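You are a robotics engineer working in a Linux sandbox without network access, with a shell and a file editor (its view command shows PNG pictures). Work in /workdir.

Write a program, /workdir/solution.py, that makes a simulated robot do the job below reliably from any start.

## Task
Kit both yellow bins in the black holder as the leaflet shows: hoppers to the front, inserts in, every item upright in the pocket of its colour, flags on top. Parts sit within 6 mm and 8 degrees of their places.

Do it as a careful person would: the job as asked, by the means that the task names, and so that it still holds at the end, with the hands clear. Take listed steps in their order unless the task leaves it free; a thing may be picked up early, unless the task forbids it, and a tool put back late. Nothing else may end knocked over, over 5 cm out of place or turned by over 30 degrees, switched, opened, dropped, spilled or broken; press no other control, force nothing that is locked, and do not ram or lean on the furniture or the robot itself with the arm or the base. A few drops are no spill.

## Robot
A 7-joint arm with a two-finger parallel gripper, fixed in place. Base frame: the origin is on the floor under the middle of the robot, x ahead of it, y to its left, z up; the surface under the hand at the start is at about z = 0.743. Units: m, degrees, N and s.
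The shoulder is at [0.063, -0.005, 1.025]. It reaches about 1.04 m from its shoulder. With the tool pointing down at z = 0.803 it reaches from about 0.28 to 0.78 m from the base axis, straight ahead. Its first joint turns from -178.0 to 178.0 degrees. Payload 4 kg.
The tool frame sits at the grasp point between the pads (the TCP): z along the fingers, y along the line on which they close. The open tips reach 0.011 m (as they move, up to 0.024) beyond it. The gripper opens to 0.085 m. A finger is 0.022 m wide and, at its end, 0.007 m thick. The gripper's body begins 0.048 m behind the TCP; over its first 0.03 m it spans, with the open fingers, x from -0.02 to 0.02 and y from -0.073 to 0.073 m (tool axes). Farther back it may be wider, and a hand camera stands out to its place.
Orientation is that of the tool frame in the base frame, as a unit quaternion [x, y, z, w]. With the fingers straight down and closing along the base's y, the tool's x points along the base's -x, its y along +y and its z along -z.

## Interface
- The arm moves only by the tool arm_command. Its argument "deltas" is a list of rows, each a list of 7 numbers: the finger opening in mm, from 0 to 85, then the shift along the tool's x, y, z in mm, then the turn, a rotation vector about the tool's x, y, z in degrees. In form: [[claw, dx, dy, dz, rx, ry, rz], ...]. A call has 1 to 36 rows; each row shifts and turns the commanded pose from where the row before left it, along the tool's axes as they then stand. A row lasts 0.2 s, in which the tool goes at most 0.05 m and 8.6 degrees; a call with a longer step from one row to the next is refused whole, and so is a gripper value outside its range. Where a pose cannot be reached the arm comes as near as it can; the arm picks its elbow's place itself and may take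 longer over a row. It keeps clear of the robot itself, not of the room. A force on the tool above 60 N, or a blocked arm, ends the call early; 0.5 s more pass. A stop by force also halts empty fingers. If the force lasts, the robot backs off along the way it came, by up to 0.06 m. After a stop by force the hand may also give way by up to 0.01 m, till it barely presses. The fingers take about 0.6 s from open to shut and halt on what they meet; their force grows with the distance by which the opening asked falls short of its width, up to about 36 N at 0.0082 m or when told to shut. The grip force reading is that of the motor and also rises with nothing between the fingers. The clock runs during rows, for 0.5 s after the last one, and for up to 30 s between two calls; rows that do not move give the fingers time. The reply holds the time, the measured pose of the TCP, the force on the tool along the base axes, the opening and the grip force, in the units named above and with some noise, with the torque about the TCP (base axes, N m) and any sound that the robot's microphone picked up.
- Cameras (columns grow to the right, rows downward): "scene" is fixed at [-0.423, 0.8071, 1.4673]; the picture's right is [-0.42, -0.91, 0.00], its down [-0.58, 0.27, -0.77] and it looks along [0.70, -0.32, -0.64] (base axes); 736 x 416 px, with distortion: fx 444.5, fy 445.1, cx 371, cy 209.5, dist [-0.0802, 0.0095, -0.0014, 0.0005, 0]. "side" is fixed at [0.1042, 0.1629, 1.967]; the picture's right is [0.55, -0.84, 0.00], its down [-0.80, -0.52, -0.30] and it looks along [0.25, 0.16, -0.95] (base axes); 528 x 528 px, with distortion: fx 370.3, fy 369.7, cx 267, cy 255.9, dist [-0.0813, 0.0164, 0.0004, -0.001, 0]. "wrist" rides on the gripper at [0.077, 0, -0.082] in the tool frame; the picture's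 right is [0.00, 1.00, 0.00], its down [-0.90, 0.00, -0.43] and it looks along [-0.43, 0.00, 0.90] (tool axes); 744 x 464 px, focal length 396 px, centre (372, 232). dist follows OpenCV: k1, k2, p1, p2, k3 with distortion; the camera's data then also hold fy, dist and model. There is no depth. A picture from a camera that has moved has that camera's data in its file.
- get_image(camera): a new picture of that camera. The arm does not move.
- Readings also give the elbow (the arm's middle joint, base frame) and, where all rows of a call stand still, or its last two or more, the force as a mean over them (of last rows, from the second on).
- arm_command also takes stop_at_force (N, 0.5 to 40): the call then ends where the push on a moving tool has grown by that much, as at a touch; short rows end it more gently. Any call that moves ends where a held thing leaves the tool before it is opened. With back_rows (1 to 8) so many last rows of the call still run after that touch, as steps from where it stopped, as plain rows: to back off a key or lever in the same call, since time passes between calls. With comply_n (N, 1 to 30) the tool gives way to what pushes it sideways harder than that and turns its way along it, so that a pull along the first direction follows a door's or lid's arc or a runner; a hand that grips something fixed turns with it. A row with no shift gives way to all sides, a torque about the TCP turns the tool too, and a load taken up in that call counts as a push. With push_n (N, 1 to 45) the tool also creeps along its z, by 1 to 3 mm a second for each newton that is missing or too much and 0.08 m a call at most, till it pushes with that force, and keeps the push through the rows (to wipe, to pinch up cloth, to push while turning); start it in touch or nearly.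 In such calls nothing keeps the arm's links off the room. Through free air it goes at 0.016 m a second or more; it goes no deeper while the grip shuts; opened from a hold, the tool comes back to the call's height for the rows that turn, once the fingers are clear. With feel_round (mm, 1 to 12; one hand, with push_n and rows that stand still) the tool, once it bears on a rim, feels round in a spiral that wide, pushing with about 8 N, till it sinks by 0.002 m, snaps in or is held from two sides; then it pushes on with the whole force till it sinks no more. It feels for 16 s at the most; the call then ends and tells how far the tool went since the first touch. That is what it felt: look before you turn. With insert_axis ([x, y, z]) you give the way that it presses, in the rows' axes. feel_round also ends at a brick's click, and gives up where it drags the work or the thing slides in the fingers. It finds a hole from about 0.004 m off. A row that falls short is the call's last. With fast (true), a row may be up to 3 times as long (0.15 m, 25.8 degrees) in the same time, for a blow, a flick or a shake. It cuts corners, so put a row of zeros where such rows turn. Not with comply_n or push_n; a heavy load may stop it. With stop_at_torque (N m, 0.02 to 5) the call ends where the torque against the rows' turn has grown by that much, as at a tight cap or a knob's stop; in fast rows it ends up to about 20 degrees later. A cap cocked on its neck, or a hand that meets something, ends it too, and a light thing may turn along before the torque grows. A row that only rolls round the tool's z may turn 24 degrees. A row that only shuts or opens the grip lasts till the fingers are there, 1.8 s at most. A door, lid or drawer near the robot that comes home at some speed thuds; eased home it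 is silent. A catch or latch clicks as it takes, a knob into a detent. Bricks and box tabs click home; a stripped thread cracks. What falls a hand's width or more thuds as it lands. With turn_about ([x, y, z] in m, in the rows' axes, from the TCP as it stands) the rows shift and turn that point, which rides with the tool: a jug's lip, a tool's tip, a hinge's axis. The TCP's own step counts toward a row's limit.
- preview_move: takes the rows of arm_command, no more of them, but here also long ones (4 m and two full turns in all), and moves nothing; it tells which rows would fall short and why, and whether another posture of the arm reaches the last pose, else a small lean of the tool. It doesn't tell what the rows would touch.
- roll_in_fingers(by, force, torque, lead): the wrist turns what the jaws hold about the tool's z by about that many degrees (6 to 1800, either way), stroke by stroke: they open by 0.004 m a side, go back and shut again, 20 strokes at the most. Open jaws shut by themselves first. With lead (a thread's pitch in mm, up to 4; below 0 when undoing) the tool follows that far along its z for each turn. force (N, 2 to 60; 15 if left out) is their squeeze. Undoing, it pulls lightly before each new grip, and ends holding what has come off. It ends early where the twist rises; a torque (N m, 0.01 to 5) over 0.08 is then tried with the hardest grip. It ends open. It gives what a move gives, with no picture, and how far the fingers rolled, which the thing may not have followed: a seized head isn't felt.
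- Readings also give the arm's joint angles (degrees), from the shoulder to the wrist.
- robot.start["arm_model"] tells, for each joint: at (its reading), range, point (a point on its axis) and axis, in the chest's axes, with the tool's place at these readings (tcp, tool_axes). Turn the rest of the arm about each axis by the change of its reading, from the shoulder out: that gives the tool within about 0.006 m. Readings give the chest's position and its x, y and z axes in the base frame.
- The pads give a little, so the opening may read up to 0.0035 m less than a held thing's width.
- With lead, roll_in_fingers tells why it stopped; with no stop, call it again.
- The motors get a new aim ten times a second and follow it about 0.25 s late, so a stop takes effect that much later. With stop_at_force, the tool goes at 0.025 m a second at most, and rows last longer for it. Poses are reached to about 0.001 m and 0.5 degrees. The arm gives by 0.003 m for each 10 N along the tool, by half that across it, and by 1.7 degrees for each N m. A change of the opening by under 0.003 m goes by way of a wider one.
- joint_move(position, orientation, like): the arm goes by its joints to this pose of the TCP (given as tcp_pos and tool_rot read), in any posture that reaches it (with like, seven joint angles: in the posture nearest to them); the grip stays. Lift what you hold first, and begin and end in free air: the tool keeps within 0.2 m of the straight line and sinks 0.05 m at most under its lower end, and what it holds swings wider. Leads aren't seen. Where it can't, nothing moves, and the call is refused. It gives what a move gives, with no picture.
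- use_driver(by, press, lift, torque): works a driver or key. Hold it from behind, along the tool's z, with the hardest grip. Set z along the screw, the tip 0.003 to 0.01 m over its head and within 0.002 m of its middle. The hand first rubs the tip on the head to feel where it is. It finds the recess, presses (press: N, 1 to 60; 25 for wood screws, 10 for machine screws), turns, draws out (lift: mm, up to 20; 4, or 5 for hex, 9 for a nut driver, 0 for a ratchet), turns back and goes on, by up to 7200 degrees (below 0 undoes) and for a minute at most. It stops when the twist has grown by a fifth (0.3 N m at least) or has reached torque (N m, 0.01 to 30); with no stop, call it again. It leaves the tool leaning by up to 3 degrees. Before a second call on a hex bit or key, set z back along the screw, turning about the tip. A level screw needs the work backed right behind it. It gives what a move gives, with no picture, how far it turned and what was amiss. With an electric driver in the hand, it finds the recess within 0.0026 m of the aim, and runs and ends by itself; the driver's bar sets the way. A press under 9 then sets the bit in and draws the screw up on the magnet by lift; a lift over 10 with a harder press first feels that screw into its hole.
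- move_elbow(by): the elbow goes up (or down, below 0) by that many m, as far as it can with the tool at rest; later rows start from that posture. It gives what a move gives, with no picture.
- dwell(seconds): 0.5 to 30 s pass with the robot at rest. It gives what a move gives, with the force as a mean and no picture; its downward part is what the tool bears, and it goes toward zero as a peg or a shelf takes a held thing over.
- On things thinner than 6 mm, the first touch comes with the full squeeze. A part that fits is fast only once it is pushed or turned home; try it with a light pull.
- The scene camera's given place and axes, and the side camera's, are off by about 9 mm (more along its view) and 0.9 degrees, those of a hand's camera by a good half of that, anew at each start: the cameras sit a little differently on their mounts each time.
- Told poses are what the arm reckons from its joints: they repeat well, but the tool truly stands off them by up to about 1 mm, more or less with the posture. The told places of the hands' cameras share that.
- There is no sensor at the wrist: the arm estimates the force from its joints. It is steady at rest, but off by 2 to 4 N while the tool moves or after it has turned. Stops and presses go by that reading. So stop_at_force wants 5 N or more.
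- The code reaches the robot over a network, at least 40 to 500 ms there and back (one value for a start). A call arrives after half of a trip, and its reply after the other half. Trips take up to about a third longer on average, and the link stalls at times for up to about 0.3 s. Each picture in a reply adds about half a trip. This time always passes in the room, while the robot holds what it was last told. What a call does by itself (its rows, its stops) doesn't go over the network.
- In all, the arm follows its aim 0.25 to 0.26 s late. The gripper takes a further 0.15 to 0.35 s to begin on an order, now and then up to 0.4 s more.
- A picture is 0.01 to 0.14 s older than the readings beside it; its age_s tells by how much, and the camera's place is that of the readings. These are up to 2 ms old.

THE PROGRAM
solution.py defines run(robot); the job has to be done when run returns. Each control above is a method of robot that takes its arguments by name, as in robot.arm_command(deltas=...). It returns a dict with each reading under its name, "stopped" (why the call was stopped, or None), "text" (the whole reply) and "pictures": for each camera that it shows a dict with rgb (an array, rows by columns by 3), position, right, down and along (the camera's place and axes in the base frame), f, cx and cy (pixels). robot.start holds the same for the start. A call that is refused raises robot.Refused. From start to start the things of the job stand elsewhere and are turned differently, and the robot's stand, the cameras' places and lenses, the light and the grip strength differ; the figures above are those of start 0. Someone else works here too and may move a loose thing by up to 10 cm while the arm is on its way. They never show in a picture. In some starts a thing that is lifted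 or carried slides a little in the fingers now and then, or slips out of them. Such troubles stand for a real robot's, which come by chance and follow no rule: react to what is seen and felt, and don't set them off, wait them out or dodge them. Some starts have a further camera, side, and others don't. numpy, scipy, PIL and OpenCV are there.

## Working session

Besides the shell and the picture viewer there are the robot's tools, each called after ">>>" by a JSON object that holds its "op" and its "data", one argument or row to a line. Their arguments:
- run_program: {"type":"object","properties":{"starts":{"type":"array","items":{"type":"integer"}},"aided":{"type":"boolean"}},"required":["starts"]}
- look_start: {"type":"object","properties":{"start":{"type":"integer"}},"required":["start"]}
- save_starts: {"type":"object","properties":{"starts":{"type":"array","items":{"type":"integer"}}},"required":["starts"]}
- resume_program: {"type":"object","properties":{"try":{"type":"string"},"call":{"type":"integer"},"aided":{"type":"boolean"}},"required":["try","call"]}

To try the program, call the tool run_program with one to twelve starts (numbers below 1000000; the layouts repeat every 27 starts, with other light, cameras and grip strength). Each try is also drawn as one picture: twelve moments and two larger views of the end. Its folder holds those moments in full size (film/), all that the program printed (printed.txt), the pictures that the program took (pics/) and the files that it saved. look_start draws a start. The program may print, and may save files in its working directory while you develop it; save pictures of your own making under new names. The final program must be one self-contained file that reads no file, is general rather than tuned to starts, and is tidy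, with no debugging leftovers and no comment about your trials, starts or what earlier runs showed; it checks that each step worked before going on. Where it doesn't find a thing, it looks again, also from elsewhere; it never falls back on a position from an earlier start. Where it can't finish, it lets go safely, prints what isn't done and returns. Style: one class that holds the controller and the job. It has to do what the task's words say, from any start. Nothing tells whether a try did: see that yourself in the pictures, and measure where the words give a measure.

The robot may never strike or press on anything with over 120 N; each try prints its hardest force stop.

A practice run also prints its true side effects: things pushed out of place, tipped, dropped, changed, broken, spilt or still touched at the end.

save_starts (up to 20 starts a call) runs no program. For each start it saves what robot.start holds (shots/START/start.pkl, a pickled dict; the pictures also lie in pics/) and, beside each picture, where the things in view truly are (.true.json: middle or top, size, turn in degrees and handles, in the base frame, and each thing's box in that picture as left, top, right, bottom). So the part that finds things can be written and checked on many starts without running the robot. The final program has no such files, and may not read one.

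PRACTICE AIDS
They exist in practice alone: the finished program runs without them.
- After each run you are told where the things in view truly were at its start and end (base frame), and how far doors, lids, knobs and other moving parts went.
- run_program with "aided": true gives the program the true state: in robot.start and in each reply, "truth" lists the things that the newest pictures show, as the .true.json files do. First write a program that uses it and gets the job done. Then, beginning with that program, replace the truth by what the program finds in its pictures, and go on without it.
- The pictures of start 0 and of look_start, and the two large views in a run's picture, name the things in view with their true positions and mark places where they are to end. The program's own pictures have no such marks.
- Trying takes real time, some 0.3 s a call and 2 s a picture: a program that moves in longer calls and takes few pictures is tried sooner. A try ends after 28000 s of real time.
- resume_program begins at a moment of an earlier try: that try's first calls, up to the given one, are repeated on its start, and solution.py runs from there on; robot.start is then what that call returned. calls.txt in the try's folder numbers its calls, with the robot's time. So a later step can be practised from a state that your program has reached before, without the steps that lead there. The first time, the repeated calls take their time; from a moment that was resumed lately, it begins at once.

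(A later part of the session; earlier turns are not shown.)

>>> {"op": "run_program", "data": {
  "starts": [19,22,23,24,42,44],
  "aided": true
}}

```text
start 19: the program ran to its end; ended at 887 s after 415 calls; force stops 0; side effects: none; picture: runs/024_start19/film.png
truly, at the start (base frame, m): pocket insert middle [0.167, 0.609, 0.802], turned 45.0 degrees; kit bin middle [-0.009, 0.796, 0.803], turned 118.0 degrees; chain spray can middle [0.247, 0.818, 0.804], turned 142.0 degrees; grease cartridge middle [0.493, 0.156, 0.806], turned 43.0 degrees; threadlocker bottle middle [0.486, 0.021, 0.801], turned -67.0 degrees; oil bottle middle [0.024, 0.494, 0.801], turned -15.0 degrees; sensor carton middle [0.585, 0.02, 0.799], turned 65.0 degrees; fuse carton middle [0.125, 0.485, 0.799], turned 166.0 degrees; kit flag middle [0.304, 0.655, 0.767], turned -44.0 degrees; pocket insert middle [0.607, 0.177, 0.802], turned 43.0 degrees; kit bin middle [0.761, -0.032, 0.803], turned 150.0 degrees; safety pin carton middle [0.545, 0.067, 0.799], turned -67.0 degrees; shim carton middle [0.075, 0.408, 0.799], turned 128.0 degrees; floor anchor middle [0.395, 0.1, 0.811], turned -50.0 degrees; floor anchor middle [0.435, 0.055, 0.811], turned -47.0 degrees; resin cartridge middle [0.161, 0.427, 0.806], turned -138.0 degrees
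truly, at the end (base frame, m): pocket insert middle [0.285, 0.405, 0.812], turned -45.0 degrees; kit bin middle [0.276, 0.397, 0.809], turned 135.0 degrees; chain spray can middle [0.313, 0.471, 0.818], turned -163.0 degrees; grease cartridge middle [0.352, 0.432, 0.82], turned 168.0 degrees; threadlocker bottle middle [0.26, 0.431, 0.815], turned 60.0 degrees; oil bottle middle [0.312, 0.379, 0.815], turned 30.0 degrees; sensor carton middle [0.22, 0.378, 0.813], turned 136.0 degrees; fuse carton middle [0.259, 0.339, 0.813], turned 135.0 degrees; kit flag middle [0.286, 0.405, 0.88], turned -45.0 degrees; pocket insert middle [0.407, 0.283, 0.812], turned -45.0 degrees; kit bin middle [0.398, 0.275, 0.809], turned 135.0 degrees; safety pin carton middle [0.433, 0.35, 0.813], turned -45.0 degrees; shim carton middle [0.474, 0.31, 0.813], turned -46.0 degrees; floor anchor middle [0.433, 0.258, 0.819], turned -116.0 degrees; floor anchor middle [0.381, 0.309, 0.819], turned -101.0 degrees; resin cartridge middle [0.34, 0.257, 0.82], turned 37.0 degrees
orange can: slipped out of the fingers
Both kits are complete.

start 22: the program ran to its end; ended at 932 s after 409 calls; force stops 0; side effects: none; picture: runs/024_start22/film.png
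truly, at the start (base frame, m): pocket insert middle [0.238, 0.538, 0.802], turned 45.0 degrees; kit bin middle [0.053, 0.701, 0.803], turned 126.0 degrees; chain spray can middle [0.475, 0.572, 0.804], turned 103.0 degrees; grease cartridge middle [0.348, 0.116, 0.806], turned 115.0 degrees; threadlocker bottle middle [0.564, -0.084, 0.801], turned -34.0 degrees; oil bottle middle [0.114, 0.426, 0.801], turned -73.0 degrees; sensor carton middle [0.692, 0.293, 0.799], turned 8.0 degrees; fuse carton middle [0.141, 0.476, 0.799], turned -15.0 degrees; kit flag middle [0.376, 0.613, 0.767], turned -45.0 degrees; pocket insert middle [0.665, 0.098, 0.802], turned 42.0 degrees; kit bin middle [0.823, -0.107, 0.803], turned 115.0 degrees; safety pin carton middle [0.64, -0.019, 0.799], turned -27.0 degrees; shim carton middle [0.211, 0.389, 0.799], turned -148.0 degrees; floor anchor middle [0.486, 0.027, 0.811], turned -33.0 degrees; floor anchor middle [0.537, -0.005, 0.811], turned -30.0 degrees; resin cartridge middle [0.161, 0.334, 0.806], turned -73.0 degrees
truly, at the end (base frame, m): pocket insert middle [0.354, 0.333, 0.812], turned -45.0 degrees; kit bin middle [0.347, 0.326, 0.809], turned 135.0 degrees; chain spray can middle [0.381, 0.4, 0.818], turned 179.0 degrees; grease cartridge middle [0.42, 0.36, 0.82], turned 48.0 degrees; threadlocker bottle middle [0.329, 0.359, 0.815], turned 108.0 degrees; oil bottle middle [0.38, 0.308, 0.815], turned 167.0 degrees; sensor carton middle [0.288, 0.306, 0.813], turned 135.0 degrees; fuse carton middle [0.327, 0.265, 0.813], turned 135.0 degrees; kit flag middle [0.354, 0.333, 0.88], turned -45.0 degrees; pocket insert middle [0.475, 0.211, 0.812], turned -45.0 degrees; kit bin middle [0.468, 0.204, 0.809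], turned 135.0 degrees; safety pin carton middle [0.502, 0.277, 0.813], turned -45.0 degrees; shim carton middle [0.541, 0.237, 0.813], turned 135.0 degrees; floor anchor middle [0.502, 0.185, 0.819], turned -70.0 degrees; floor anchor middle [0.449, 0.237, 0.819], turned -64.0 degrees; resin cartridge middle [0.408, 0.184, 0.82], turned 157.0 degrees
Both kits are complete.

start 23: the program ran to its end; ended at 1890 s after 669 calls; force stops 0; side effects: kit shims on the floor; picture: runs/024_start23/film.png
truly, at the start (base frame, m): pocket insert middle [0.586, 0.253, 0.802], turned 6.0 degrees; kit bin middle [0.587, 0.525, 0.803], turned -102.0 degrees; chain spray can middle [0.446, 0.301, 0.804], turned -4.0 degrees; grease cartridge middle [0.729, -0.093, 0.806], turned 170.0 degrees; threadlocker bottle middle [0.412, -0.447, 0.801], turned -84.0 degrees; oil bottle middle [0.422, 0.241, 0.801], turned -109.0 degrees; sensor carton middle [0.465, -0.435, 0.799], turned -89.0 degrees; fuse carton middle [0.704, 0.034, 0.799], turned -100.0 degrees; kit flag middle [0.705, 0.222, 0.767], turned -96.0 degrees; pocket insert middle [0.598, -0.358, 0.802], turned -7.0 degrees; kit bin middle [0.583, -0.603, 0.803], turned 67.0 degrees; safety pin carton middle [0.769, -0.214, 0.799], turned 122.0 degrees; shim carton middle [0.397, 0.38, 0.799], turned -35.0 degrees; floor anchor middle [0.472, -0.303, 0.811], turned -90.0 degrees; floor anchor middle [0.473, -0.363, 0.811], turned -87.0 degrees; resin cartridge middle [0.46, 0.173, 0.806], turned 28.0 degrees
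truly, at the end (base frame, m): pocket insert middle [0.537, 0.04, 0.812], turned -90.0 degrees; kit bin middle [0.526, 0.039, 0.809], turned 90.0 degrees; chain spray can middle [0.604, 0.068, 0.818], turned 47.0 degrees; grease cartridge middle [0.604, 0.011, 0.82], turned 49.0 degrees; threadlocker bottle middle [0.537, 0.076, 0.815], turned 42.0 degrees; oil bottle middle [0.537, 0.003, 0.815], turned -42.0 degrees; sensor carton middle [0.471, 0.067, 0.813], turned 90.0 degrees; fuse carton middle [0.472, 0.012, 0.813], turned -90.0 degrees; kit flag middle [0.537, 0.04, 0.88], turned -90.0 degrees; pocket insert middle [0.537, -0.14, 0.812], turned -90.0 degrees; kit bin middle [0.526, -0.141, 0.809], turned 90.0 degrees; safety pin carton middle [0.604, -0.113, 0.813], turned 90.0 degrees; shim carton middle [0.51, 0.243, 0.014], turned -125.0 degrees; floor anchor middle [0.538, -0.102, 0.819], turned -134.0 degrees; floor anchor middle [0.537, -0.177, 0.819], turned -135.0 degrees; resin cartridge middle [0.471, -0.111, 0.82], turned -109.0 degrees
white insert: not where it was
pink carton: couldn't be set down there
pink carton: not to be seen
pink carton: not to be seen
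Not done: pink carton

start 24: the program ran to its end; ended at 1150 s after 488 calls; force stops 0; side effects: none; picture: runs/024_start24/film.png
truly, at the start (base frame, m): pocket insert middle [0.219, 0.621, 0.802], turned 49.0 degrees; kit bin middle [0.047, 0.765, 0.803], turned 141.0 degrees; chain spray can middle [0.492, 0.52, 0.804], turned -46.0 degrees; grease cartridge middle [0.556, 0.138, 0.806], turned -75.0 degrees; threadlocker bottle middle [0.687, 0.022, 0.801], turned -64.0 degrees; oil bottle middle [0.102, 0.446, 0.801], turned -52.0 degrees; sensor carton middle [0.62, 0.077, 0.799], turned -37.0 degrees; fuse carton middle [0.137, 0.525, 0.799], turned -68.0 degrees; kit flag middle [0.45, 0.657, 0.767], turned -80.0 degrees; pocket insert middle [0.682, 0.171, 0.802], turned 44.0 degrees; kit bin middle [0.789, -0.052, 0.803], turned 135.0 degrees; safety pin carton middle [0.62, -0.034, 0.799], turned 60.0 degrees; shim carton middle [0.068, 0.496, 0.799], turned -107.0 degrees; floor anchor middle [0.502, 0.094, 0.811], turned -60.0 degrees; floor anchor middle [0.533, 0.043, 0.811], turned -57.0 degrees; resin cartridge middle [0.18, 0.443, 0.806], turned -173.0 degrees
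truly, at the end (base frame, m): pocket insert middle [0.352, 0.408, 0.812], turned -45.0 degrees; kit bin middle [0.346, 0.399, 0.809], turned 135.0 degrees; chain spray can middle [0.379, 0.475, 0.818], turned 39.0 degrees; grease cartridge middle [0.419, 0.436, 0.82], turned 37.0 degrees; threadlocker bottle middle [0.326, 0.435, 0.815], turned 72.0 degrees; oil bottle middle [0.378, 0.381, 0.815], turned -17.0 degrees; sensor carton middle [0.284, 0.382, 0.813], turned 135.0 degrees; fuse carton middle [0.324, 0.343, 0.813], turned -45.0 degrees; kit flag middle [0.352, 0.409, 0.88], turned -45.0 degrees; pocket insert middle [0.475, 0.284, 0.812], turned -46.0 degrees; kit bin middle [0.467, 0.276, 0.809], turned 134.0 degrees; safety pin carton middle [0.501, 0.35, 0.813], turned -45.0 degrees; shim carton middle [0.54, 0.31, 0.813], turned 134.0 degrees; floor anchor middle [0.449, 0.311, 0.819], turned -126.0 degrees; floor anchor middle [0.5, 0.258, 0.819], turned -116.0 degrees; resin cartridge middle [0.407, 0.258, 0.82], turned 68.0 degrees
green flag: couldn't be set down there
Both kits are complete.

start 42: the program ran to its end; ended at 813 s after 409 calls; force stops 0; side effects: none; picture: runs/024_start42/film.png
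truly, at the start (base frame, m): pocket insert middle [0.232, 0.535, 0.802], turned 46.0 degrees; kit bin middle [0.046, 0.711, 0.803], turned 154.0 degrees; chain spray can middle [0.212, 0.402, 0.804], turned -53.0 degrees; grease cartridge middle [0.628, 0.349, 0.806], turned -12.0 degrees; threadlocker bottle middle [0.7, -0.041, 0.801], turned -33.0 degrees; oil bottle middle [0.117, 0.399, 0.801], turned -47.0 degrees; sensor carton middle [0.482, 0.032, 0.799], turned -19.0 degrees; fuse carton middle [0.142, 0.444, 0.799], turned -41.0 degrees; kit flag middle [0.364, 0.608, 0.767], turned -43.0 degrees; pocket insert middle [0.704, 0.098, 0.802], turned 47.0 degrees; kit bin middle [0.823, -0.084, 0.803], turned 134.0 degrees; safety pin carton middle [0.515, -0.026, 0.799], turned -161.0 degrees; shim carton middle [0.083, 0.531, 0.799], turned 53.0 degrees; floor anchor middle [0.537, 0.069, 0.811], turned -20.0 degrees; floor anchor middle [0.593, 0.05, 0.811], turned -17.0 degrees; resin cartridge middle [0.158, 0.346, 0.806], turned -138.0 degrees
truly, at the end (base frame, m): pocket insert middle [0.355, 0.337, 0.812], turned -45.0 degrees; kit bin middle [0.346, 0.328, 0.809], turned 135.0 degrees; chain spray can middle [0.383, 0.403, 0.818], turned 8.0 degrees; grease cartridge middle [0.422, 0.365, 0.82], turned 85.0 degrees; threadlocker bottle middle [0.329, 0.363, 0.815], turned 110.0 degrees; oil bottle middle [0.381, 0.312, 0.815], turned -165.0 degrees; sensor carton middle [0.289, 0.312, 0.813], turned 135.0 degrees; fuse carton middle [0.329, 0.272, 0.813], turned -45.0 degrees; kit flag middle [0.355, 0.337, 0.88], turned -45.0 degrees; pocket insert middle [0.477, 0.216, 0.812], turned -46.0 degrees; kit bin middle [0.468, 0.206, 0.809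], turned 135.0 degrees; safety pin carton middle [0.505, 0.282, 0.813], turned 134.0 degrees; shim carton middle [0.545, 0.243, 0.813], turned -46.0 degrees; floor anchor middle [0.504, 0.19, 0.819], turned -74.0 degrees; floor anchor middle [0.452, 0.243, 0.819], turned -68.0 degrees; resin cartridge middle [0.411, 0.19, 0.82], turned 93.0 degrees
teal bottle: slipped out of the fingers
Both kits are complete.

start 44: the program ran to its end; ended at 923 s after 424 calls; force stops 0; side effects: none; picture: runs/024_start44/film.png
truly, at the start (base frame, m): pocket insert middle [0.216, 0.627, 0.802], turned 46.0 degrees; kit bin middle [0.049, 0.786, 0.803], turned 151.0 degrees; chain spray can middle [0.201, 0.469, 0.804], turned 133.0 degrees; grease cartridge middle [0.677, 0.392, 0.806], turned 90.0 degrees; threadlocker bottle middle [0.588, -0.013, 0.801], turned -33.0 degrees; oil bottle middle [0.138, 0.44, 0.801], turned -38.0 degrees; sensor carton middle [0.548, 0.139, 0.799], turned -22.0 degrees; fuse carton middle [0.563, 0.532, 0.799], turned -55.0 degrees; kit flag middle [0.364, 0.657, 0.767], turned -40.0 degrees; pocket insert middle [0.686, 0.179, 0.802], turned 44.0 degrees; kit bin middle [0.871, 0.035, 0.803], turned 154.0 degrees; safety pin carton middle [0.644, 0.021, 0.799], turned -110.0 degrees; shim carton middle [0.02, 0.545, 0.799], turned -137.0 degrees; floor anchor middle [0.503, 0.098, 0.811], turned -54.0 degrees; floor anchor middle [0.54, 0.05, 0.811], turned -51.0 degrees; resin cartridge middle [0.165, 0.535, 0.806], turned 74.0 degrees
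truly, at the end (base frame, m): pocket insert middle [0.357, 0.407, 0.812], turned -45.0 degrees; kit bin middle [0.348, 0.397, 0.809], turned 135.0 degrees; chain spray can middle [0.384, 0.474, 0.818], turned -168.0 degrees; grease cartridge middle [0.424, 0.434, 0.82], turned -162.0 degrees; threadlocker bottle middle [0.331, 0.432, 0.815], turned 101.0 degrees; oil bottle middle [0.384, 0.381, 0.815], turned 16.0 degrees; sensor carton middle [0.292, 0.379, 0.813], turned 135.0 degrees; fuse carton middle [0.331, 0.341, 0.813], turned -45.0 degrees; kit flag middle [0.358, 0.407, 0.88], turned -45.0 degrees; pocket insert middle [0.479, 0.283, 0.812], turned -45.0 degrees; kit bin middle [0.469, 0.275, 0.809], turned 134.0 degrees; safety pin carton middle [0.508, 0.349, 0.813], turned 134.0 degrees; shim carton middle [0.546, 0.311, 0.813], turned 135.0 degrees; floor anchor middle [0.454, 0.31, 0.819], turned -110.0 degrees; floor anchor middle [0.506, 0.257, 0.819], turned -108.0 degrees; resin cartridge middle [0.413, 0.257, 0.82], turned -41.0 degrees
yellow bin: not where it was
Both kits are complete.
```

```bash
cd /workdir/dev; ls; wc -l p*.py
```

```text
ba.py
base.py
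build.sh
common.py
cstat.py
devlib.py
dims.py
geo.py
inh.py
l1.txt
l2.txt
lay.py
layouts
lg.sh
m.png
m1.png
meas.py
mkdrop.py
mkresume.py
mont.py
offline.py
p1_head.py
p2_motion.py
p3_vision.py
p4_job.py
prof.py
rect.py
rg.sh
sub.py
t1.py
t10.py
t11.py
t12.py
t13.py
t14.py
t15.py
t16.py
t17.py
t18.py
t19.py
t2.py
t20.py
t21.py
t22.py
t23.py
t24.py
t25.py
t26.py
t27.py
t28.py
t29.py
t3.py
t4.py
t5.py
t6.py
t7.py
t7b.py
t8.py
t9.py
tab.py
tail_bin.py
tail_data.py
tail_drop.py
tail_log.py
tail_res.py
tail_survey.py
vw.py
z_scene.png
z_side.png
  311 p1_head.py
  163 p2_motion.py
  345 p3_vision.py
  463 p4_job.py
   29 prof.py
 1311 total
```

```bash
cd /workdir/dev; cat lg.sh rg.sh; ./lg.sh 024_start23 'pink|SAY|REFUSED|lower False' | tail -40
```

```text
#!/bin/bash
# lg.sh run regex
grep -E "$2" /workdir/runs/$1/log.txt | sed -E 's/ t[0-9.]+//; s/-0\.0/0/g; s/([ [])0\.0\b/\10/g; s/stopped in row//; s/ merit.*//' | cut -c1-${3:-150}
#!/bin/bash
# rg.sh run from to regex
awk -v a=$2 -v b=$3 '{n=substr($1,2)+0; if(n>=a&&n<=b)print}' /workdir/runs/$1/log.txt | grep -E "${4:-.}" | sed -E 's/ t[0-9.]+//; s/-0\.0/0/g; s/([ [])0\.0\b/\10/g; s/stopped in row//; s/ merit.*//; s/,//g' | cut -c1-135
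#405 move lower False  2: force [-1.5 1.9 80.6 0.2 -14.2 -0.1] F [0.6, -1.2, -2.0] 28.0
#409 aim pink carton 0.44 moved [-9.0 -0.3 -17.6 -0.1 5.0 -0.1] err [26.4 -18.9 -8.6 -0.2 5.4 42.0]
#411 aim pink carton 0.43 moved [-34.1 -0.2 -14.9 0 18.0 -0.1] err [17.7 -11.7 -6.7 0.3 12.7 36.0]
#414 aim pink carton 0.35 moved [-1.1 0.1 1.1 0.1 0.2 0] err [29.1 -20.7 10.6 0 0.3 41.0]
#416 aim pink carton 0.46 moved [-33.4 0 10.5 0 18.0 0] err [18.0 -11.9 17.0 0 18.0 41.0]
#419 aim pink carton 0.31 moved [-0.1 -0.1 0.9 0 -0.2 0] err [29.2 -20.6 9.7 0 0.2 41.0]
#421 aim pink carton 0.47 moved [-33.7 -0.1 10.9 0 18.0 0] err [17.8 -12.5 16.9 -0.1 18.4 42.0]
#424 aim pink carton 0.49 moved [-9.3 -0.3 -17.9 -0.1 5.0 -0.1] err [25.8 -18.9 -8.9 -0.1 5.3 41.0]
#426 aim pink carton 0.4 moved [-33.0 0 10.3 0 18.0 0] err [16.4 -11.8 18.4 0 12.6 36.0]
#429 aim pink carton 0.38 moved [-33.3 0 10.2 0 18.0 0] err [17.4 -12.3 16.7 0.2 18.4 41.0]
#431 aim pink carton 0.17 moved [0 0 0 0 0 0] err [25.7 -18.2 20.5 -0.2 17.8 23.0]
#434 aim pink carton 0.45 moved [-33.7 -0.1 10.7 0 18.0 0] err [17.3 -11.9 16.8 0.1 18.0 41.0]
#436 aim pink carton 0.13 moved [0 0 0 0 0 0] err [26.2 -18.3 20.7 -0.2 18.0 23.0]
#438 SAY pink carton: couldn't be set down there
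#441 LOSE withdraw pink carton [6.7 -9.2 -26.1 0.4 1.1 23.0]
#451 fit locate pink carton 0 moved [0 0 0 0 0 0] err [-117.3 137.8 785.9 -89.6 1.1 90.0]
#451 find pink carton None 
#451 find pink carton None 
#469 fit locate pink carton 0 moved [0 0 0 0 0 0] err [-117.3 137.8 785.9 -89.6 1.1 90.0]
#469 find pink carton None 
#469 find pink carton None 
#479 fit locate pink carton 0 moved [0 0 0 0 0 0] err [-117.3 137.8 785.9 -89.6 1.1 90.0]
#479 find pink carton None 
#479 find pink carton None 
#489 fit locate pink carton 0 moved [0 0 0 0 0 0] err [-117.3 137.8 785.9 -89.6 1.1 90.0]
#489 find pink carton None 
#489 find pink carton None 
#489 SAY pink carton: not to be seen
#521 move lower False  6: force [0.4 -0.1 27.8 0.2 -0.2 0] F [0.4, -1.5, -0.3] 16.0
#528 move lower False  6: force [0.4 -0.1 27.3 0 0.3 0] F [-1.3, 1.1, 0.5] 16.0
#575 move lower False  10: force [-0.4 0.3 6.9 0 0.2 0.2] F [-0.3, 2.3, 2.5] 28.0
#598 find pink carton None 
#598 find pink carton None 
#608 find pink carton None 
#608 find pink carton None 
#618 find pink carton None 
#618 find pink carton None 
#618 SAY pink carton: not to be seen
#661 REFUSED joint_move [-14.0, 28.0, 0, 56.0, 4.0, 94.0, -60.0] [-19.0, -22.0, 0, 124.0, -19.0, 41.0, 30.0] it found no way there; nothing moved
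#668 SAY Not done: pink carton
```

```bash
cd /workdir/dev; cat p1_head.py
```

```text
"""Kits two bins in their holder as the leaflet shows: bins, inserts, items, flags.

Every thing is modelled as a few coloured convex solids. The same models serve to find things in
the wrist camera's pictures, to measure how they sit in the hand and to plan free moves.
Lengths are in mm, angles in degrees, poses are 4 x 4 matrices in the base frame. A thing's own
frame lies under its foot, with x to the right and y to the back as it stands in the finished kit.
"""
from itertools import islice, product, takewhile
from types import SimpleNamespace

import cv2
import numpy as np
from scipy.ndimage import maximum_filter
from scipy.spatial import ConvexHull, cKDTree
from scipy.spatial.transform import Rotation

inv, norm = np.linalg.inv, np.linalg.norm

# The leaflet. For each kit: its bay's x, its insert, its flag and its items with their pockets.
KITS = (
    (-86, "white", "red", (
        ("bottle", "purple", -37, 0), ("bottle", "teal", 37, 0),
        ("cartridge", "red", 28, 66), ("can", "blue", -28, 66),
        ("carton", "green", -28, -66), ("carton", "black", 28, -66))),
    (86, "blue", "green", (
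        ("anchor", "steel", -37, 0), ("anchor", "steel", 37, 0),
        ("cartridge", "white", -28, -66), ("can", "orange", 28, -66),
        ("carton", "brown", -28, 66), ("carton", "pink", 28, 66))),
)
SLOTS = {"anchor": 30, "flag": 40}
RADIUS = {"can": 20, "cartridge": 17.5, "bottle": 13, "anchor": 6}
BAY_FLOOR, BIN_FLOOR, POCKET_FLOOR, RACK_FLOOR = 6, 3.6, 4.5, 6
INSERT_TOP, POST_TOP, SOCKET_DEPTH = 30, 125, 16

# How things are held: the length of pad in use, and the places (x, y, the tips' height, yaw, width).
HOLDS = {
    "bin": (24, [(x, y, 95, 90, 11) for x in (-65.5, 65.5) for y in range(-114, 91, 34)]
            + [(x, 115.3, 95, 0, 14.5) for x in (-35, 0, 35)]),
    "insert": (18, [(0, 0, 92, 0, 22), (0, 0, 92, 90, 18)]),
    "carton": (18, [(0, 0, 88, 0, 28), (0, 0, 88, 90, 40)]),
    "can": (18, [(0, 0, 95, 0, 39)]),
    "cartridge": (15, [(0, 0, 88, 0, 35)]),
    "bottle": (10, [(0, 0, 89, 0, 16)]),
    "anchor": (10, [(0, 0, 115.5, 0, 12)]),
    "flag": (10, [(0, 0, 26, 0, 6), (0, 0, 30, 90, 44)]),
}
TILTS = (0, 10, 20, 30, 45, 60)
# A bin that is out of reach otherwise is taken with the fingers leaning across its wall; it tips as they shut.
CANTS = (0, 10, 20)
# The same for things that have fallen over. The pads then reach past the thing's axis by one of the depths.
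LYING_HOLDS = {
    "carton": [(0, 0, z, yaw, width) for z in (80, 45, 10) for yaw, width in ((0, 28), (90, 40))],
    "can": [(0, 0, z, 0, 39) for z in (85, 50, 15)],
    "cartridge": [(0, 0, z, 0, 35) for z in (85, 50, 15)],
    "bottle": [(0, 0, z, 0, 25.5) for z in (58, 35, 10)],
    "anchor": [(0, 0, z, 0, 12) for z in (66, 45, 15)],
    "flag": [(0, 0, z, 90, 44) for z in (20, 25)],
}
LYING_TILTS, DEPTHS = (30, 45, 60, 70, 90, 110, 130), (12, 7, 2.5)
# Where to set a thing down, try after try: this far beside its place, along the pads and across them.
TRIES = ((0, 0), (0, 0), (4, 0), (-4, 0), (0, 2.5), (0, -2.5))

# Hue, its tolerance, least and greatest saturation.
COLOURS = {
    "yellow": (52, 11, .42, 1), "orange": (17, 8, .6, 1), "red": (2, 10, .5, 1),
    "brown": (28, 7, .42, .8), "wood": (33, 7, .36, .75), "pink": (338, 14, .3, .75),
    "purple": (277, 22, .3, 1), "blue": (220, 15, .35, 1), "teal": (177, 17, .35, 1),
    "green": (128, 28, .33, 1),
}

# Points on a can's silver ring and bottom, and on a carton's white labels.
MARKS = {
    "can": [(r * np.cos(a), r * np.sin(a), z) for r, z in ((20, 91), (12, 0)) for a in np.radians(range(0, 360, 15))],
    "carton": list(product(range(-12, 13, 4), (-14, 14), range(78, 95, 4))),
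}

# Rounds of places to look at, in the holder's frame: x, y, and the tool's yaw and tilt.
STATIONS = (
    ((-480, 30, 0, 25), (-170, -20, 0, 25), (170, -20, 0, 25), (480, 30, 0, 25),
     (300, 120, -90, 25), (0, 80, -90, 10), (0, 330, 0, 60), (0, 80, 90, 10), (-300, 120, 90, 25)),
    ((-420, -60, 40, 10), (-200, -130, 0, 0), (0, -130, 0, 0), (200, -130, 0, 0), (420, -60, -40, 10)),
    ((450, 200, 0, 40), (220, 200, 0, 40), (0, 160, 0, 40), (-220, 200, 0, 40), (-450, 200, 0, 40)),
)
ALL_ROUND = ((-75, 5), (0, 40), (0, 10), (75, 5))
BENCH_MIDDLE, BENCH_HALF = (0, 180), (700, 360)

# The arm and the hand.
UPPER_ARM, FOREARM, WRIST_TO_TCP = 420.8, 314.3, 309.5
DRAWN_IN = (5, 0, 78, 0, 85)
OPEN = 85.0
SAG = .025
PASSING_HEIGHT, LIFT, DRAG = 165, 50, 70
CAMERA_TILT = 25.476
CAMERA_AT = (76.9, 0, -81.7)
JOINT_LIMITS = 130, 115, 90, 142, 140, 110, 160
MAST, MAST_HEAD = (-60, 167), np.linspace((-42, 226, 1522), (-4, 144, 1522), 4)

# How far a fit may shift and turn a thing.
FIXED = 1e-4
RESTING, NUDGED = (20, 20, FIXED, FIXED, FIXED, 20), (1, 1, FIXED, FIXED, FIXED, .5)
LEVEL, LOOSE = (20, 20, 20, FIXED, FIXED, 20), (20, 20, 20, 20, 20, 20)
SLIDING, SWINGING, HANGING = (2, .3, 3, .5, FIXED, .5), (2, .3, 3, .5, 3, .5), (2, .6, 1, 2, 2, 1)
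# From where the fits of a held thing start.
SLIDES, SWINGS = (0, -5, 9, 18), (0, 5, -5, 11, -11, 18, -18)
# Shares of a thing's outline that the pictures bear out.
SURE, CERTAIN = .72, .86


def shift(x=0.0, y=0.0, z=0.0):
    pose = np.eye(4)
    pose[:3, 3] = x, y, z
    return pose


def turn(x=0.0, y=0.0, z=0.0):
    """The turn by a rotation vector."""
    pose = np.eye(4)
    pose[:3, :3] = cv2.Rodrigues(np.radians([x, y, z]))[0]
    return pose


def to_pose(step):
    return shift(*step[:3]) @ turn(*step[3:])


def to_step(pose):
    return np.r_[pose[:3, 3], Rotation.from_matrix(pose[:3, :3]).as_rotvec(degrees=True)]


def apply(pose, points):
    return np.asarray(points) @ pose[:3, :3].T + pose[:3, 3]


def wrap(angle):
    return (angle + 180) % 360 - 180


def bearing(vector):
    return np.degrees(np.arctan2(vector[1], vector[0]))


def lean(pose):
    """The angle between a frame's z and the vertical."""
    return np.degrees(np.arccos(np.clip(pose[2, 2], -1, 1)))


def lies(thing, pose):
    return thing.kind in LYING_HOLDS and lean(pose) > 45


def downward(yaw, tilt=0.0):
    """The tool pointing down, its camera on the side `yaw`, the fingers swung by `tilt` that way."""
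    return turn(z=yaw) @ turn(y=-tilt) @ turn(x=180)


def canted(grip, angle):
    """A hold on a wall with the fingers swung across the wall, towards the thing's middle."""
    across, pads = grip[:3, 1], apply(grip, (0, 0, 10))
    axis = np.sign(pads @ across) * np.cross((0, 0, 1), across)
    return shift(*pads) @ turn(*angle * axis) @ shift(*-pads) @ grip


def ramp(value, zero, one):
    return np.clip((value - zero) / (one - zero), 0, 1)


def solid(colour, points):
    """The convex hull of some points, with its face planes and with points along its edges."""
    points = np.array(list(points), float)
    hull = ConvexHull(points)
    edges = {tuple(sorted(np.delete(face, k))) for i, face in enumerate(hull.simplices) for k in range(3)
             if hull.equations[i, :3] @ hull.equations[hull.neighbors[i, k], :3] < .9999}
    wire = np.vstack([np.linspace(points[a], points[b], int(norm(points[a] - points[b]) / 5) + 2)
                      for a, b in edges])
    centre = (points.min(0) + points.max(0)) / 2
    return SimpleNamespace(
        colour=colour, points=points[hull.vertices], wire=np.unique(wire.round(1), axis=0),
        planes=np.unique(hull.equations.round(5), axis=0),
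        centre=centre, radius=norm(points - centre, axis=1).max())


def box(colour, xs, ys, zs):
    return solid(colour, product(xs, ys, zs))


def prism(colour, xs, outline):
    return solid(colour, ((x, y, z) for x in xs for y, z in outline))


def lathe(colour, profile, x=0, y=0, sides=24):
    angles = np.linspace(0, 2 * np.pi, sides, endpoint=False)
    return solid(colour, ((x + r * np.cos(a), y + r * np.sin(a), z) for r, z in profile for a in angles))


def finger_reach(gap):
    """How far the finger tips stand beyond the TCP at this opening."""
    return 11 + .92 * (np.sqrt(57.1 ** 2 - (gap / 2 - 4.9) ** 2) - 43)


def hand_solids(gap):
    """The two pads, then the rest of the fingers, the gripper's body, the wrist and the camera."""
    tip, half = finger_reach(gap), gap / 2
    pad = [(s * x, z) for s in (-1, 1) for x, z in ((11, -38), (11, -6), (10.2, -3), (8, -.8), (5, 0))]
    solids = [solid("black", ((x, s * (half + y), tip + z) for x, z in pad for y in (0, 7.4))) for s in (-1, 1)]
    for s in (-1, 1):
        back = ((7, -4), (12, -6), (14, -37), (7, -37))
        joint = ((0, -38), (14, -36), (31, -48), (31, -58), (0, -52))
        solids.append(prism("black", (-8, 8), [(s * (half + y), tip + z) for y, z in back]))
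        solids.append(prism("black", (-14, 14), [(s * (half + y), tip + z) for y, z in joint]))
        solids.append(prism("black", (-20, 20), [(s * (half + 2), tip - 41), (s * (half + 14), tip - 41),
                                                 (s * (half + 31), tip - 58), (s * 66, -80), (s * 8, -80)]))
    return solids + [
        box("black", (-20, 20), (-40, 40), (-80, -48)), box("black", (-38, 38), (-66, 66), (-105, -78)),
        lathe("black", ((50, -320), (50, -100)), sides=12), box("black", (30, 102), (-48, 48), (-135, -80))]


def shape(kind, colour):
    """The solids of a thing."""
    if kind == "can":
        return [lathe(colour, ((18.5, 0), (19.8, 1), (19.8, 92), (19.4, 122.5), (18.2, 126), (15, 128)))]
    if kind == "cartridge":
        return [lathe(colour, ((16.5, 0), (17.4, 1), (17.4, 111), (15, 115), (8, 118))),
                lathe("black", ((7.7, 118), (7.7, 133)))]
    if kind == "bottle":
        return [lathe(colour, ((11.5, 0), (12.7, 1.5), (12.7, 80), (8, 87.5))),
                lathe("white", ((8, 87.5), (8, 103.7), (4, 106.5))),
                lathe("white", ((4.2, 106.5), (3.1, 122)), sides=12)]
    if kind == "anchor":
        return [lathe(colour, ((5, 0), (5.9, 1.5), (5.9, 129), (5.2, 130))), lathe(colour, ((12, 100), (12, 102.5))),
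                lathe(colour, ((10.2, 102.5), (10.2, 113)), sides=12)]
    if kind == "carton":
        return [box(colour, (-20, 20), (-14, 14), (0, 118))]
    if kind == "flag":
        return [box(colour, (-21.8, 21.8), (-3, 3), (18.2, 41.2)), box(colour, (-5, 5), (-3, 3), (1.2, 18.2))]
    if kind == "flag rack":
        return [box(colour, (-70, 70), (-25, 25), (0, 22))]
    if kind == "anchor rack":
        return [box(colour, (-50, 50), (-20, 20), (0, 40))]
    if kind == "holder":
        return [box(colour, (-169.5, 169.5), (-134.5, 126.5), (0, 18))]
    if kind == "insert":
        ring = (INSERT_TOP, INSERT_TOP + .3)
        solids = [box(colour, (-57, 57), (-102, 102), (0, INSERT_TOP)),
                  box(colour, (-9, 9), (-11, 11), (INSERT_TOP, POST_TOP))]
        for item, tint, x, y in next(kit[3] for kit in KITS if kit[1] == colour):
            tint = "white" if tint in ("steel", "white") else "pale " + tint
            solids.append(box(tint, (x - 26.75, x + 26.75), (y - 20.75, y + 20.75), ring) if item == "carton" else
                          lathe(tint, [(RADIUS[item] + 6.75, z) for z in ring], x, y, 32))
        return solids
    if kind == "bin":
        wall = ((-104.5, 0), (-139.5, 25), (-145.8, 69), (-130.5, 120), (109, 120), (107.5, 0))
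        solids = [box(colour, (-66.7, 66.7), (-104.5, 107.5), (0, BIN_FLOOR)),
                  box("inner " + colour, (-59.5, 59.5), (-104.5, 104.4), (BIN_FLOOR, BIN_FLOOR + .4)),
                  box(colour, (-71, 71), (108.5, 122.8), (115, 126.4))]
        solids += [prism(colour, (-63, 63), outline) for outline in (
            ((104.4, 0), (107.5, 0), (109, 120), (106, 120)),
            ((-104.5, 0), (-139.5, 25), (-137, 27), (-104.5, BIN_FLOOR)),
            ((-139.5, 25), (-145.8, 69), (-142.5, 69), (-137, 27)))]
        for s in (-1, 1):
            solids += [prism(colour, (s * 59.6, s * 64), wall),
                       box(colour, (s * 64, s * 71), (-131, 122.8), (115, 126.4))]
        return solids
    sheet = (("white", 0, ((-210, 0), (210, 0), (210, 300), (-210, 300))),
             ("black", .5, ((-176, 237), (-106, 215), (-126, 167), (-197, 189))),
             ("yellow", .5, ((-74, 233), (-8, 212), (-9, 196), (-27, 155), (-93, 175), (-94, 188))))
    return [solid(tint, apply(shift(z=4) @ turn(x=-30), [(x, y, z) for x, z in outline for y in (-front, 1)]))
            for tint, front, outline in sheet]


def model(kind, colour, solids=None):
    """A thing. Its pose is None while it isn't known; `last` is then where it was before."""
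    solids = solids or shape(kind, colour)
    wire = np.vstack([part.wire for part in solids])
    return SimpleNamespace(kind=kind, colour=colour, name=f"{colour} {kind}", solids=solids, wire=wire,
                           low=wire.min(0), high=wire.max(0), radius=norm(np.ptp(wire, axis=0)) / 2,
                           pose=None, last=None, parent=None, done=False)


def posed(thing, pose):
    return SimpleNamespace(**{**vars(thing), "pose": pose})


def middle(thing):
    return apply(thing.pose, (thing.low + thing.high) / 2)


def paint(image, points, value):
    """Fills the hull of some points in an image."""
    return cv2.fillConvexPoly(image, cv2.convexHull(points[:, :2].round().astype(np.int32)), value)


def peaks(image, least, apart):
    """Yields the cells (u, v) of an image's highest peaks, wiping each out."""
    while image.max() > least:
        peak = cv2.minMaxLoc(image)[3]
        yield peak
        cv2.circle(image, peak, apart, -1, -1)


def rests(thing, angles, heights=(0,)):
    """The poses of a thing that is tipped by these angles, each way, with its lowest point at these heights."""
    axes = ((0, 1), (1, 0), (0, -1), (-1, 0))[:1 if thing.kind in RADIUS else 4 if thing.high[0] > 55 else 2]
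    turns = [turn(angle * x, angle * y) for angle in angles for x, y in (axes if angle % 180 else axes[:1])]
    centre = (0, 0, thing.high[2] / 2)
    return [shift(*-apply(tipped, centre)[:2], height - apply(tipped, thing.wire)[:, 2].min()) @ tipped
            for height in heights for tipped in turns]


def best_of(options):
    return max(filter(None, options), key=lambda option: option.merit, default=None)
```

```bash
cd /workdir/dev; cat p2_motion.py
```

```text
class Kitter:
    """The controller and the job."""

    def __init__(self, robot):
        self.robot = robot
        self.held = self.grip = None
        self.read(robot.start)
        self.gap = OPEN
        self.arm = {key: np.array(value, float) for key, value in robot.start["arm_model"].items()}
        self.chest = shift(*np.multiply(robot.start["chest position"], 1000))
        self.shoulder = apply(self.chest, 1000 * np.r_[self.arm["point"][0, :2], self.arm["point"][1, 2]])
        self.mount = shift(*CAMERA_AT) @ turn(y=-CAMERA_TILT) @ turn(z=90)
        self.correction = np.eye(4)
        self.grey = None
        self.hands = {}
        self.table = 743.0

        self.holder, self.leaflet = model("holder", "black"), model("leaflet", "white")
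        self.racks = {kind: model(kind + " rack", "wood") for kind in ("flag", "anchor")}
        self.spare = model("can", "green")
        self.bins, self.inserts, self.items, self.flags = [], [], [], []
        for bay, insert, flag, items in KITS:
            self.bins.append(self.part("bin", "yellow", self.holder, shift(bay, 3, BAY_FLOOR)))
            self.inserts.append(self.part("insert", insert, self.bins[-1], shift(z=BIN_FLOOR)))
            self.flags.append(self.part("flag", flag, self.inserts[-1], shift(z=POST_TOP - SOCKET_DEPTH)))
            self.items += [self.part(kind, colour, self.inserts[-1], shift(x, y, POCKET_FLOOR))
                           for kind, colour, x, y in items]
        self.parts = self.bins + self.inserts + self.items + self.flags
        self.things = [self.holder, self.leaflet, self.spare, *self.racks.values(), *self.parts]
        self.blocked = []

    @staticmethod
    def part(kind, colour, parent, seat):
        """A thing of the kit, which belongs at `seat` in the frame of `parent`."""
        thing = model(kind, colour)
        thing.parent, thing.seat = parent, seat
        return thing

    def known(self, *but):
        return [thing for thing in self.things if thing.pose is not None and not any(thing is b for b in but)]

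    def hand(self, pose, gap):
        gap = round(gap * 5) / 5
        if gap not in self.hands:
            self.hands[gap] = model("hand", "black", hand_solids(gap))
        return posed(self.hands[gap], pose)

    def read(self, reply):
        self.reply = reply
        self.tool = shift(*np.multiply(reply["tcp_pos"], 1000))
        self.tool[:3, :3] = Rotation.from_quat(reply["tool_rot"]).as_matrix()
        self.opening = 1000 * reply["finger_gap"]
        if self.held and self.opening < self.held.width - 2.5:
            thing, self.held = self.held, None
            thing.pose = self.tool @ inv(self.grip)
            self.lose(thing)
            raise RuntimeError(f"{thing.name}: slipped out of the fingers")

    # ---------------------------------------------------------------- reach and room

    def joints(self, pose, swivel=0):
        """The joint angles that reach a pose, elbow up and clear of their limits and of the robot's mast; or None."""
        x, y, along = pose[:3, :3].T
        wrist = pose[:3, 3] - WRIST_TO_TCP * along - self.shoulder
        span = norm(wrist)
        if not 262 < span < 727:
            return None
        rise = np.arcsin(wrist[2] / span) + np.arccos((span + (UPPER_ARM ** 2 - FOREARM ** 2) / span) / UPPER_ARM / 2)
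        out, elbow, up = (turn(*wrist / span * swivel) @ turn(z=bearing(wrist)))[:3, :3].T
        upper = np.cos(rise) * out + np.sin(rise) * up
        fore = (wrist - UPPER_ARM * upper) / FOREARM
        links = self.shoulder + np.vstack([np.linspace(UPPER_ARM * upper, end, 12) for end in (np.zeros(3), wrist)])
        if norm(links[:, :2] - MAST, axis=1).min() < 101 or norm(links[:, None] - MAST_HEAD, axis=2).min() < 124:
            return self.joints(pose, swivel + 20) if span > 520 and swivel < 60 else None
        heading = bearing(upper if swivel else wrist)
        out, side, _ = turn(z=heading)[:3, :3].T
        hinge = np.cross(fore, along)
        angles = np.array([
            heading, bearing((upper[2], upper @ out)), bearing((elbow @ side, np.cross(elbow, side) @ upper)),
            np.degrees(np.arccos(upper @ fore)), bearing((elbow @ hinge, np.cross(hinge, elbow) @ fore)),
            bearing((fore @ along, norm(hinge))), bearing((-hinge @ y, hinge @ x))])
        if abs(angles[4]) > 100:
            angles[4:] = wrap(angles[4:] * (1, -1, 1) + (180, 0, 180))
        locked = abs(angles[5]) < 12 and abs(angles[4]) > 50
        return angles if not locked and (np.abs(angles) < JOINT_LIMITS).all() else None

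    def forward(self, angles):
        """The tool's pose at these joint angles."""
        pose = shift(*1000 * self.arm["tcp"])
        pose[:3, :3] = self.arm["tool_axes"].T
        for point, axis, change in list(zip(1000 * self.arm["point"], self.arm["axis"], angles - self.arm["at"]))[::-1]:
            pose = shift(*point) @ turn(*axis * change) @ shift(*-point) @ pose
        return self.chest @ pose

    @staticmethod
    def distance(body, others, far=20.0):
        """The gap between a body and the nearest of some others, `far` at the most."""
        gap = far
        for other in others:
            if norm(middle(body) - middle(other)) > body.radius + other.radius + far:
                continue
            for a, b in ((body, other), (other, body)):
                points = apply(inv(b.pose) @ a.pose, a.wire)
                points = points[((points > b.low - far) & (points < b.high + far)).all(1)]
                for part in b.solids if len(points) else ():
                    gap = min(gap, (points @ part.planes[:, :3].T + part.planes[:, 3]).max(1).min())
        return gap

    def load(self, tool):
        """The hand, and what it holds, with the tool at this pose."""
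        bodies = [self.hand(tool, self.opening if self.held else self.gap)]
        return bodies + [posed(self.held, tool @ inv(self.grip))] if self.held else bodies

    def raised(self, tool, bodies=None):
        """The pose straight above `tool` at which the hand and its load pass over all that stands on the bench."""
        lowest = min(apply(body.pose, body.wire)[:, 2].min() for body in bodies or self.load(tool))
        return shift(z=max(0, self.table + PASSING_HEIGHT - lowest)) @ tool

    # ---------------------------------------------------------------- moving

    def move(self, goal, step=30.0, **options):
        """Takes the tool along a straight line. Tells whether it got there."""
        way = to_step(inv(self.tool) @ goal)
        count = int(max(norm(way[:3]) / step, norm(way[3:]) / 6)) + 1
        path = [to_pose(way * share) for share in np.linspace(0, 1, min(count, 35) + 1)]
        rows = [[self.gap, *to_step(inv(a) @ b).tolist()] for a, b in zip(path, path[1:] + path[-1:])]
        self.read(self.robot.arm_command(deltas=rows, **options))
        return not self.reply["stopped"] and norm(self.tool[:3, 3] - goal[:3, 3]) < 5

    def fingers(self, gap):
        if gap != self.gap:
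            self.gap = min(float(gap), OPEN)
            self.read(self.robot.arm_command(deltas=[[self.gap, 0, 0, 0, 0, 0, 0]] * 3))

    def free_way(self, start, end):
        """Whether the tool keeps near the straight line, and clear, as the joints go from one posture to another."""
        tools = [self.forward(angles) for angles in np.linspace(start, end, int(np.abs(end - start).max() / 4) + 3)]
        path = np.array([tool[:3, 3] for tool in tools])
        if norm(path - np.linspace(path[0], path[-1], len(path)), axis=1).max() > 170:
            return False
        others = self.known(self.held)
        return path[:, 2].min() > min(path[[0, -1], 2]) - 40 and all(
            self.distance(body, others, 8) >= 8 for tool in tools[1:-1] for body in self.load(tool))

    def travel(self, goal):
        """Swings the arm through free air to a pose; if need be in legs, drawn in. Tells whether it got there."""
        end = self.joints(goal)
        for legs, drawn in [(1, 0), *product((2, 3, 5), (0, .3, .6, 1))] if end is not None else ():
            stops = np.linspace(self.reply["joint angles"], end, legs + 1)
            stops[1:-1, 1:6] += drawn * (DRAWN_IN - stops[1:-1, 1:6])
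            if not all(map(self.free_way, stops, stops[1:])):
                continue
            try:
                for angles, pose in zip(stops[1:], [*map(self.forward, stops[1:-1]), goal]):
                    self.read(self.robot.joint_move(position=(pose[:3, 3] / 1000).tolist(), like=angles.tolist(),
                                                    orientation=Rotation.from_matrix(pose[:3, :3]).as_quat().tolist()))
                    if self.reply["stopped"]:
                        raise RuntimeError("the arm was stopped on its way")
                return True
            except self.robot.Refused:
                continue
        return False
```

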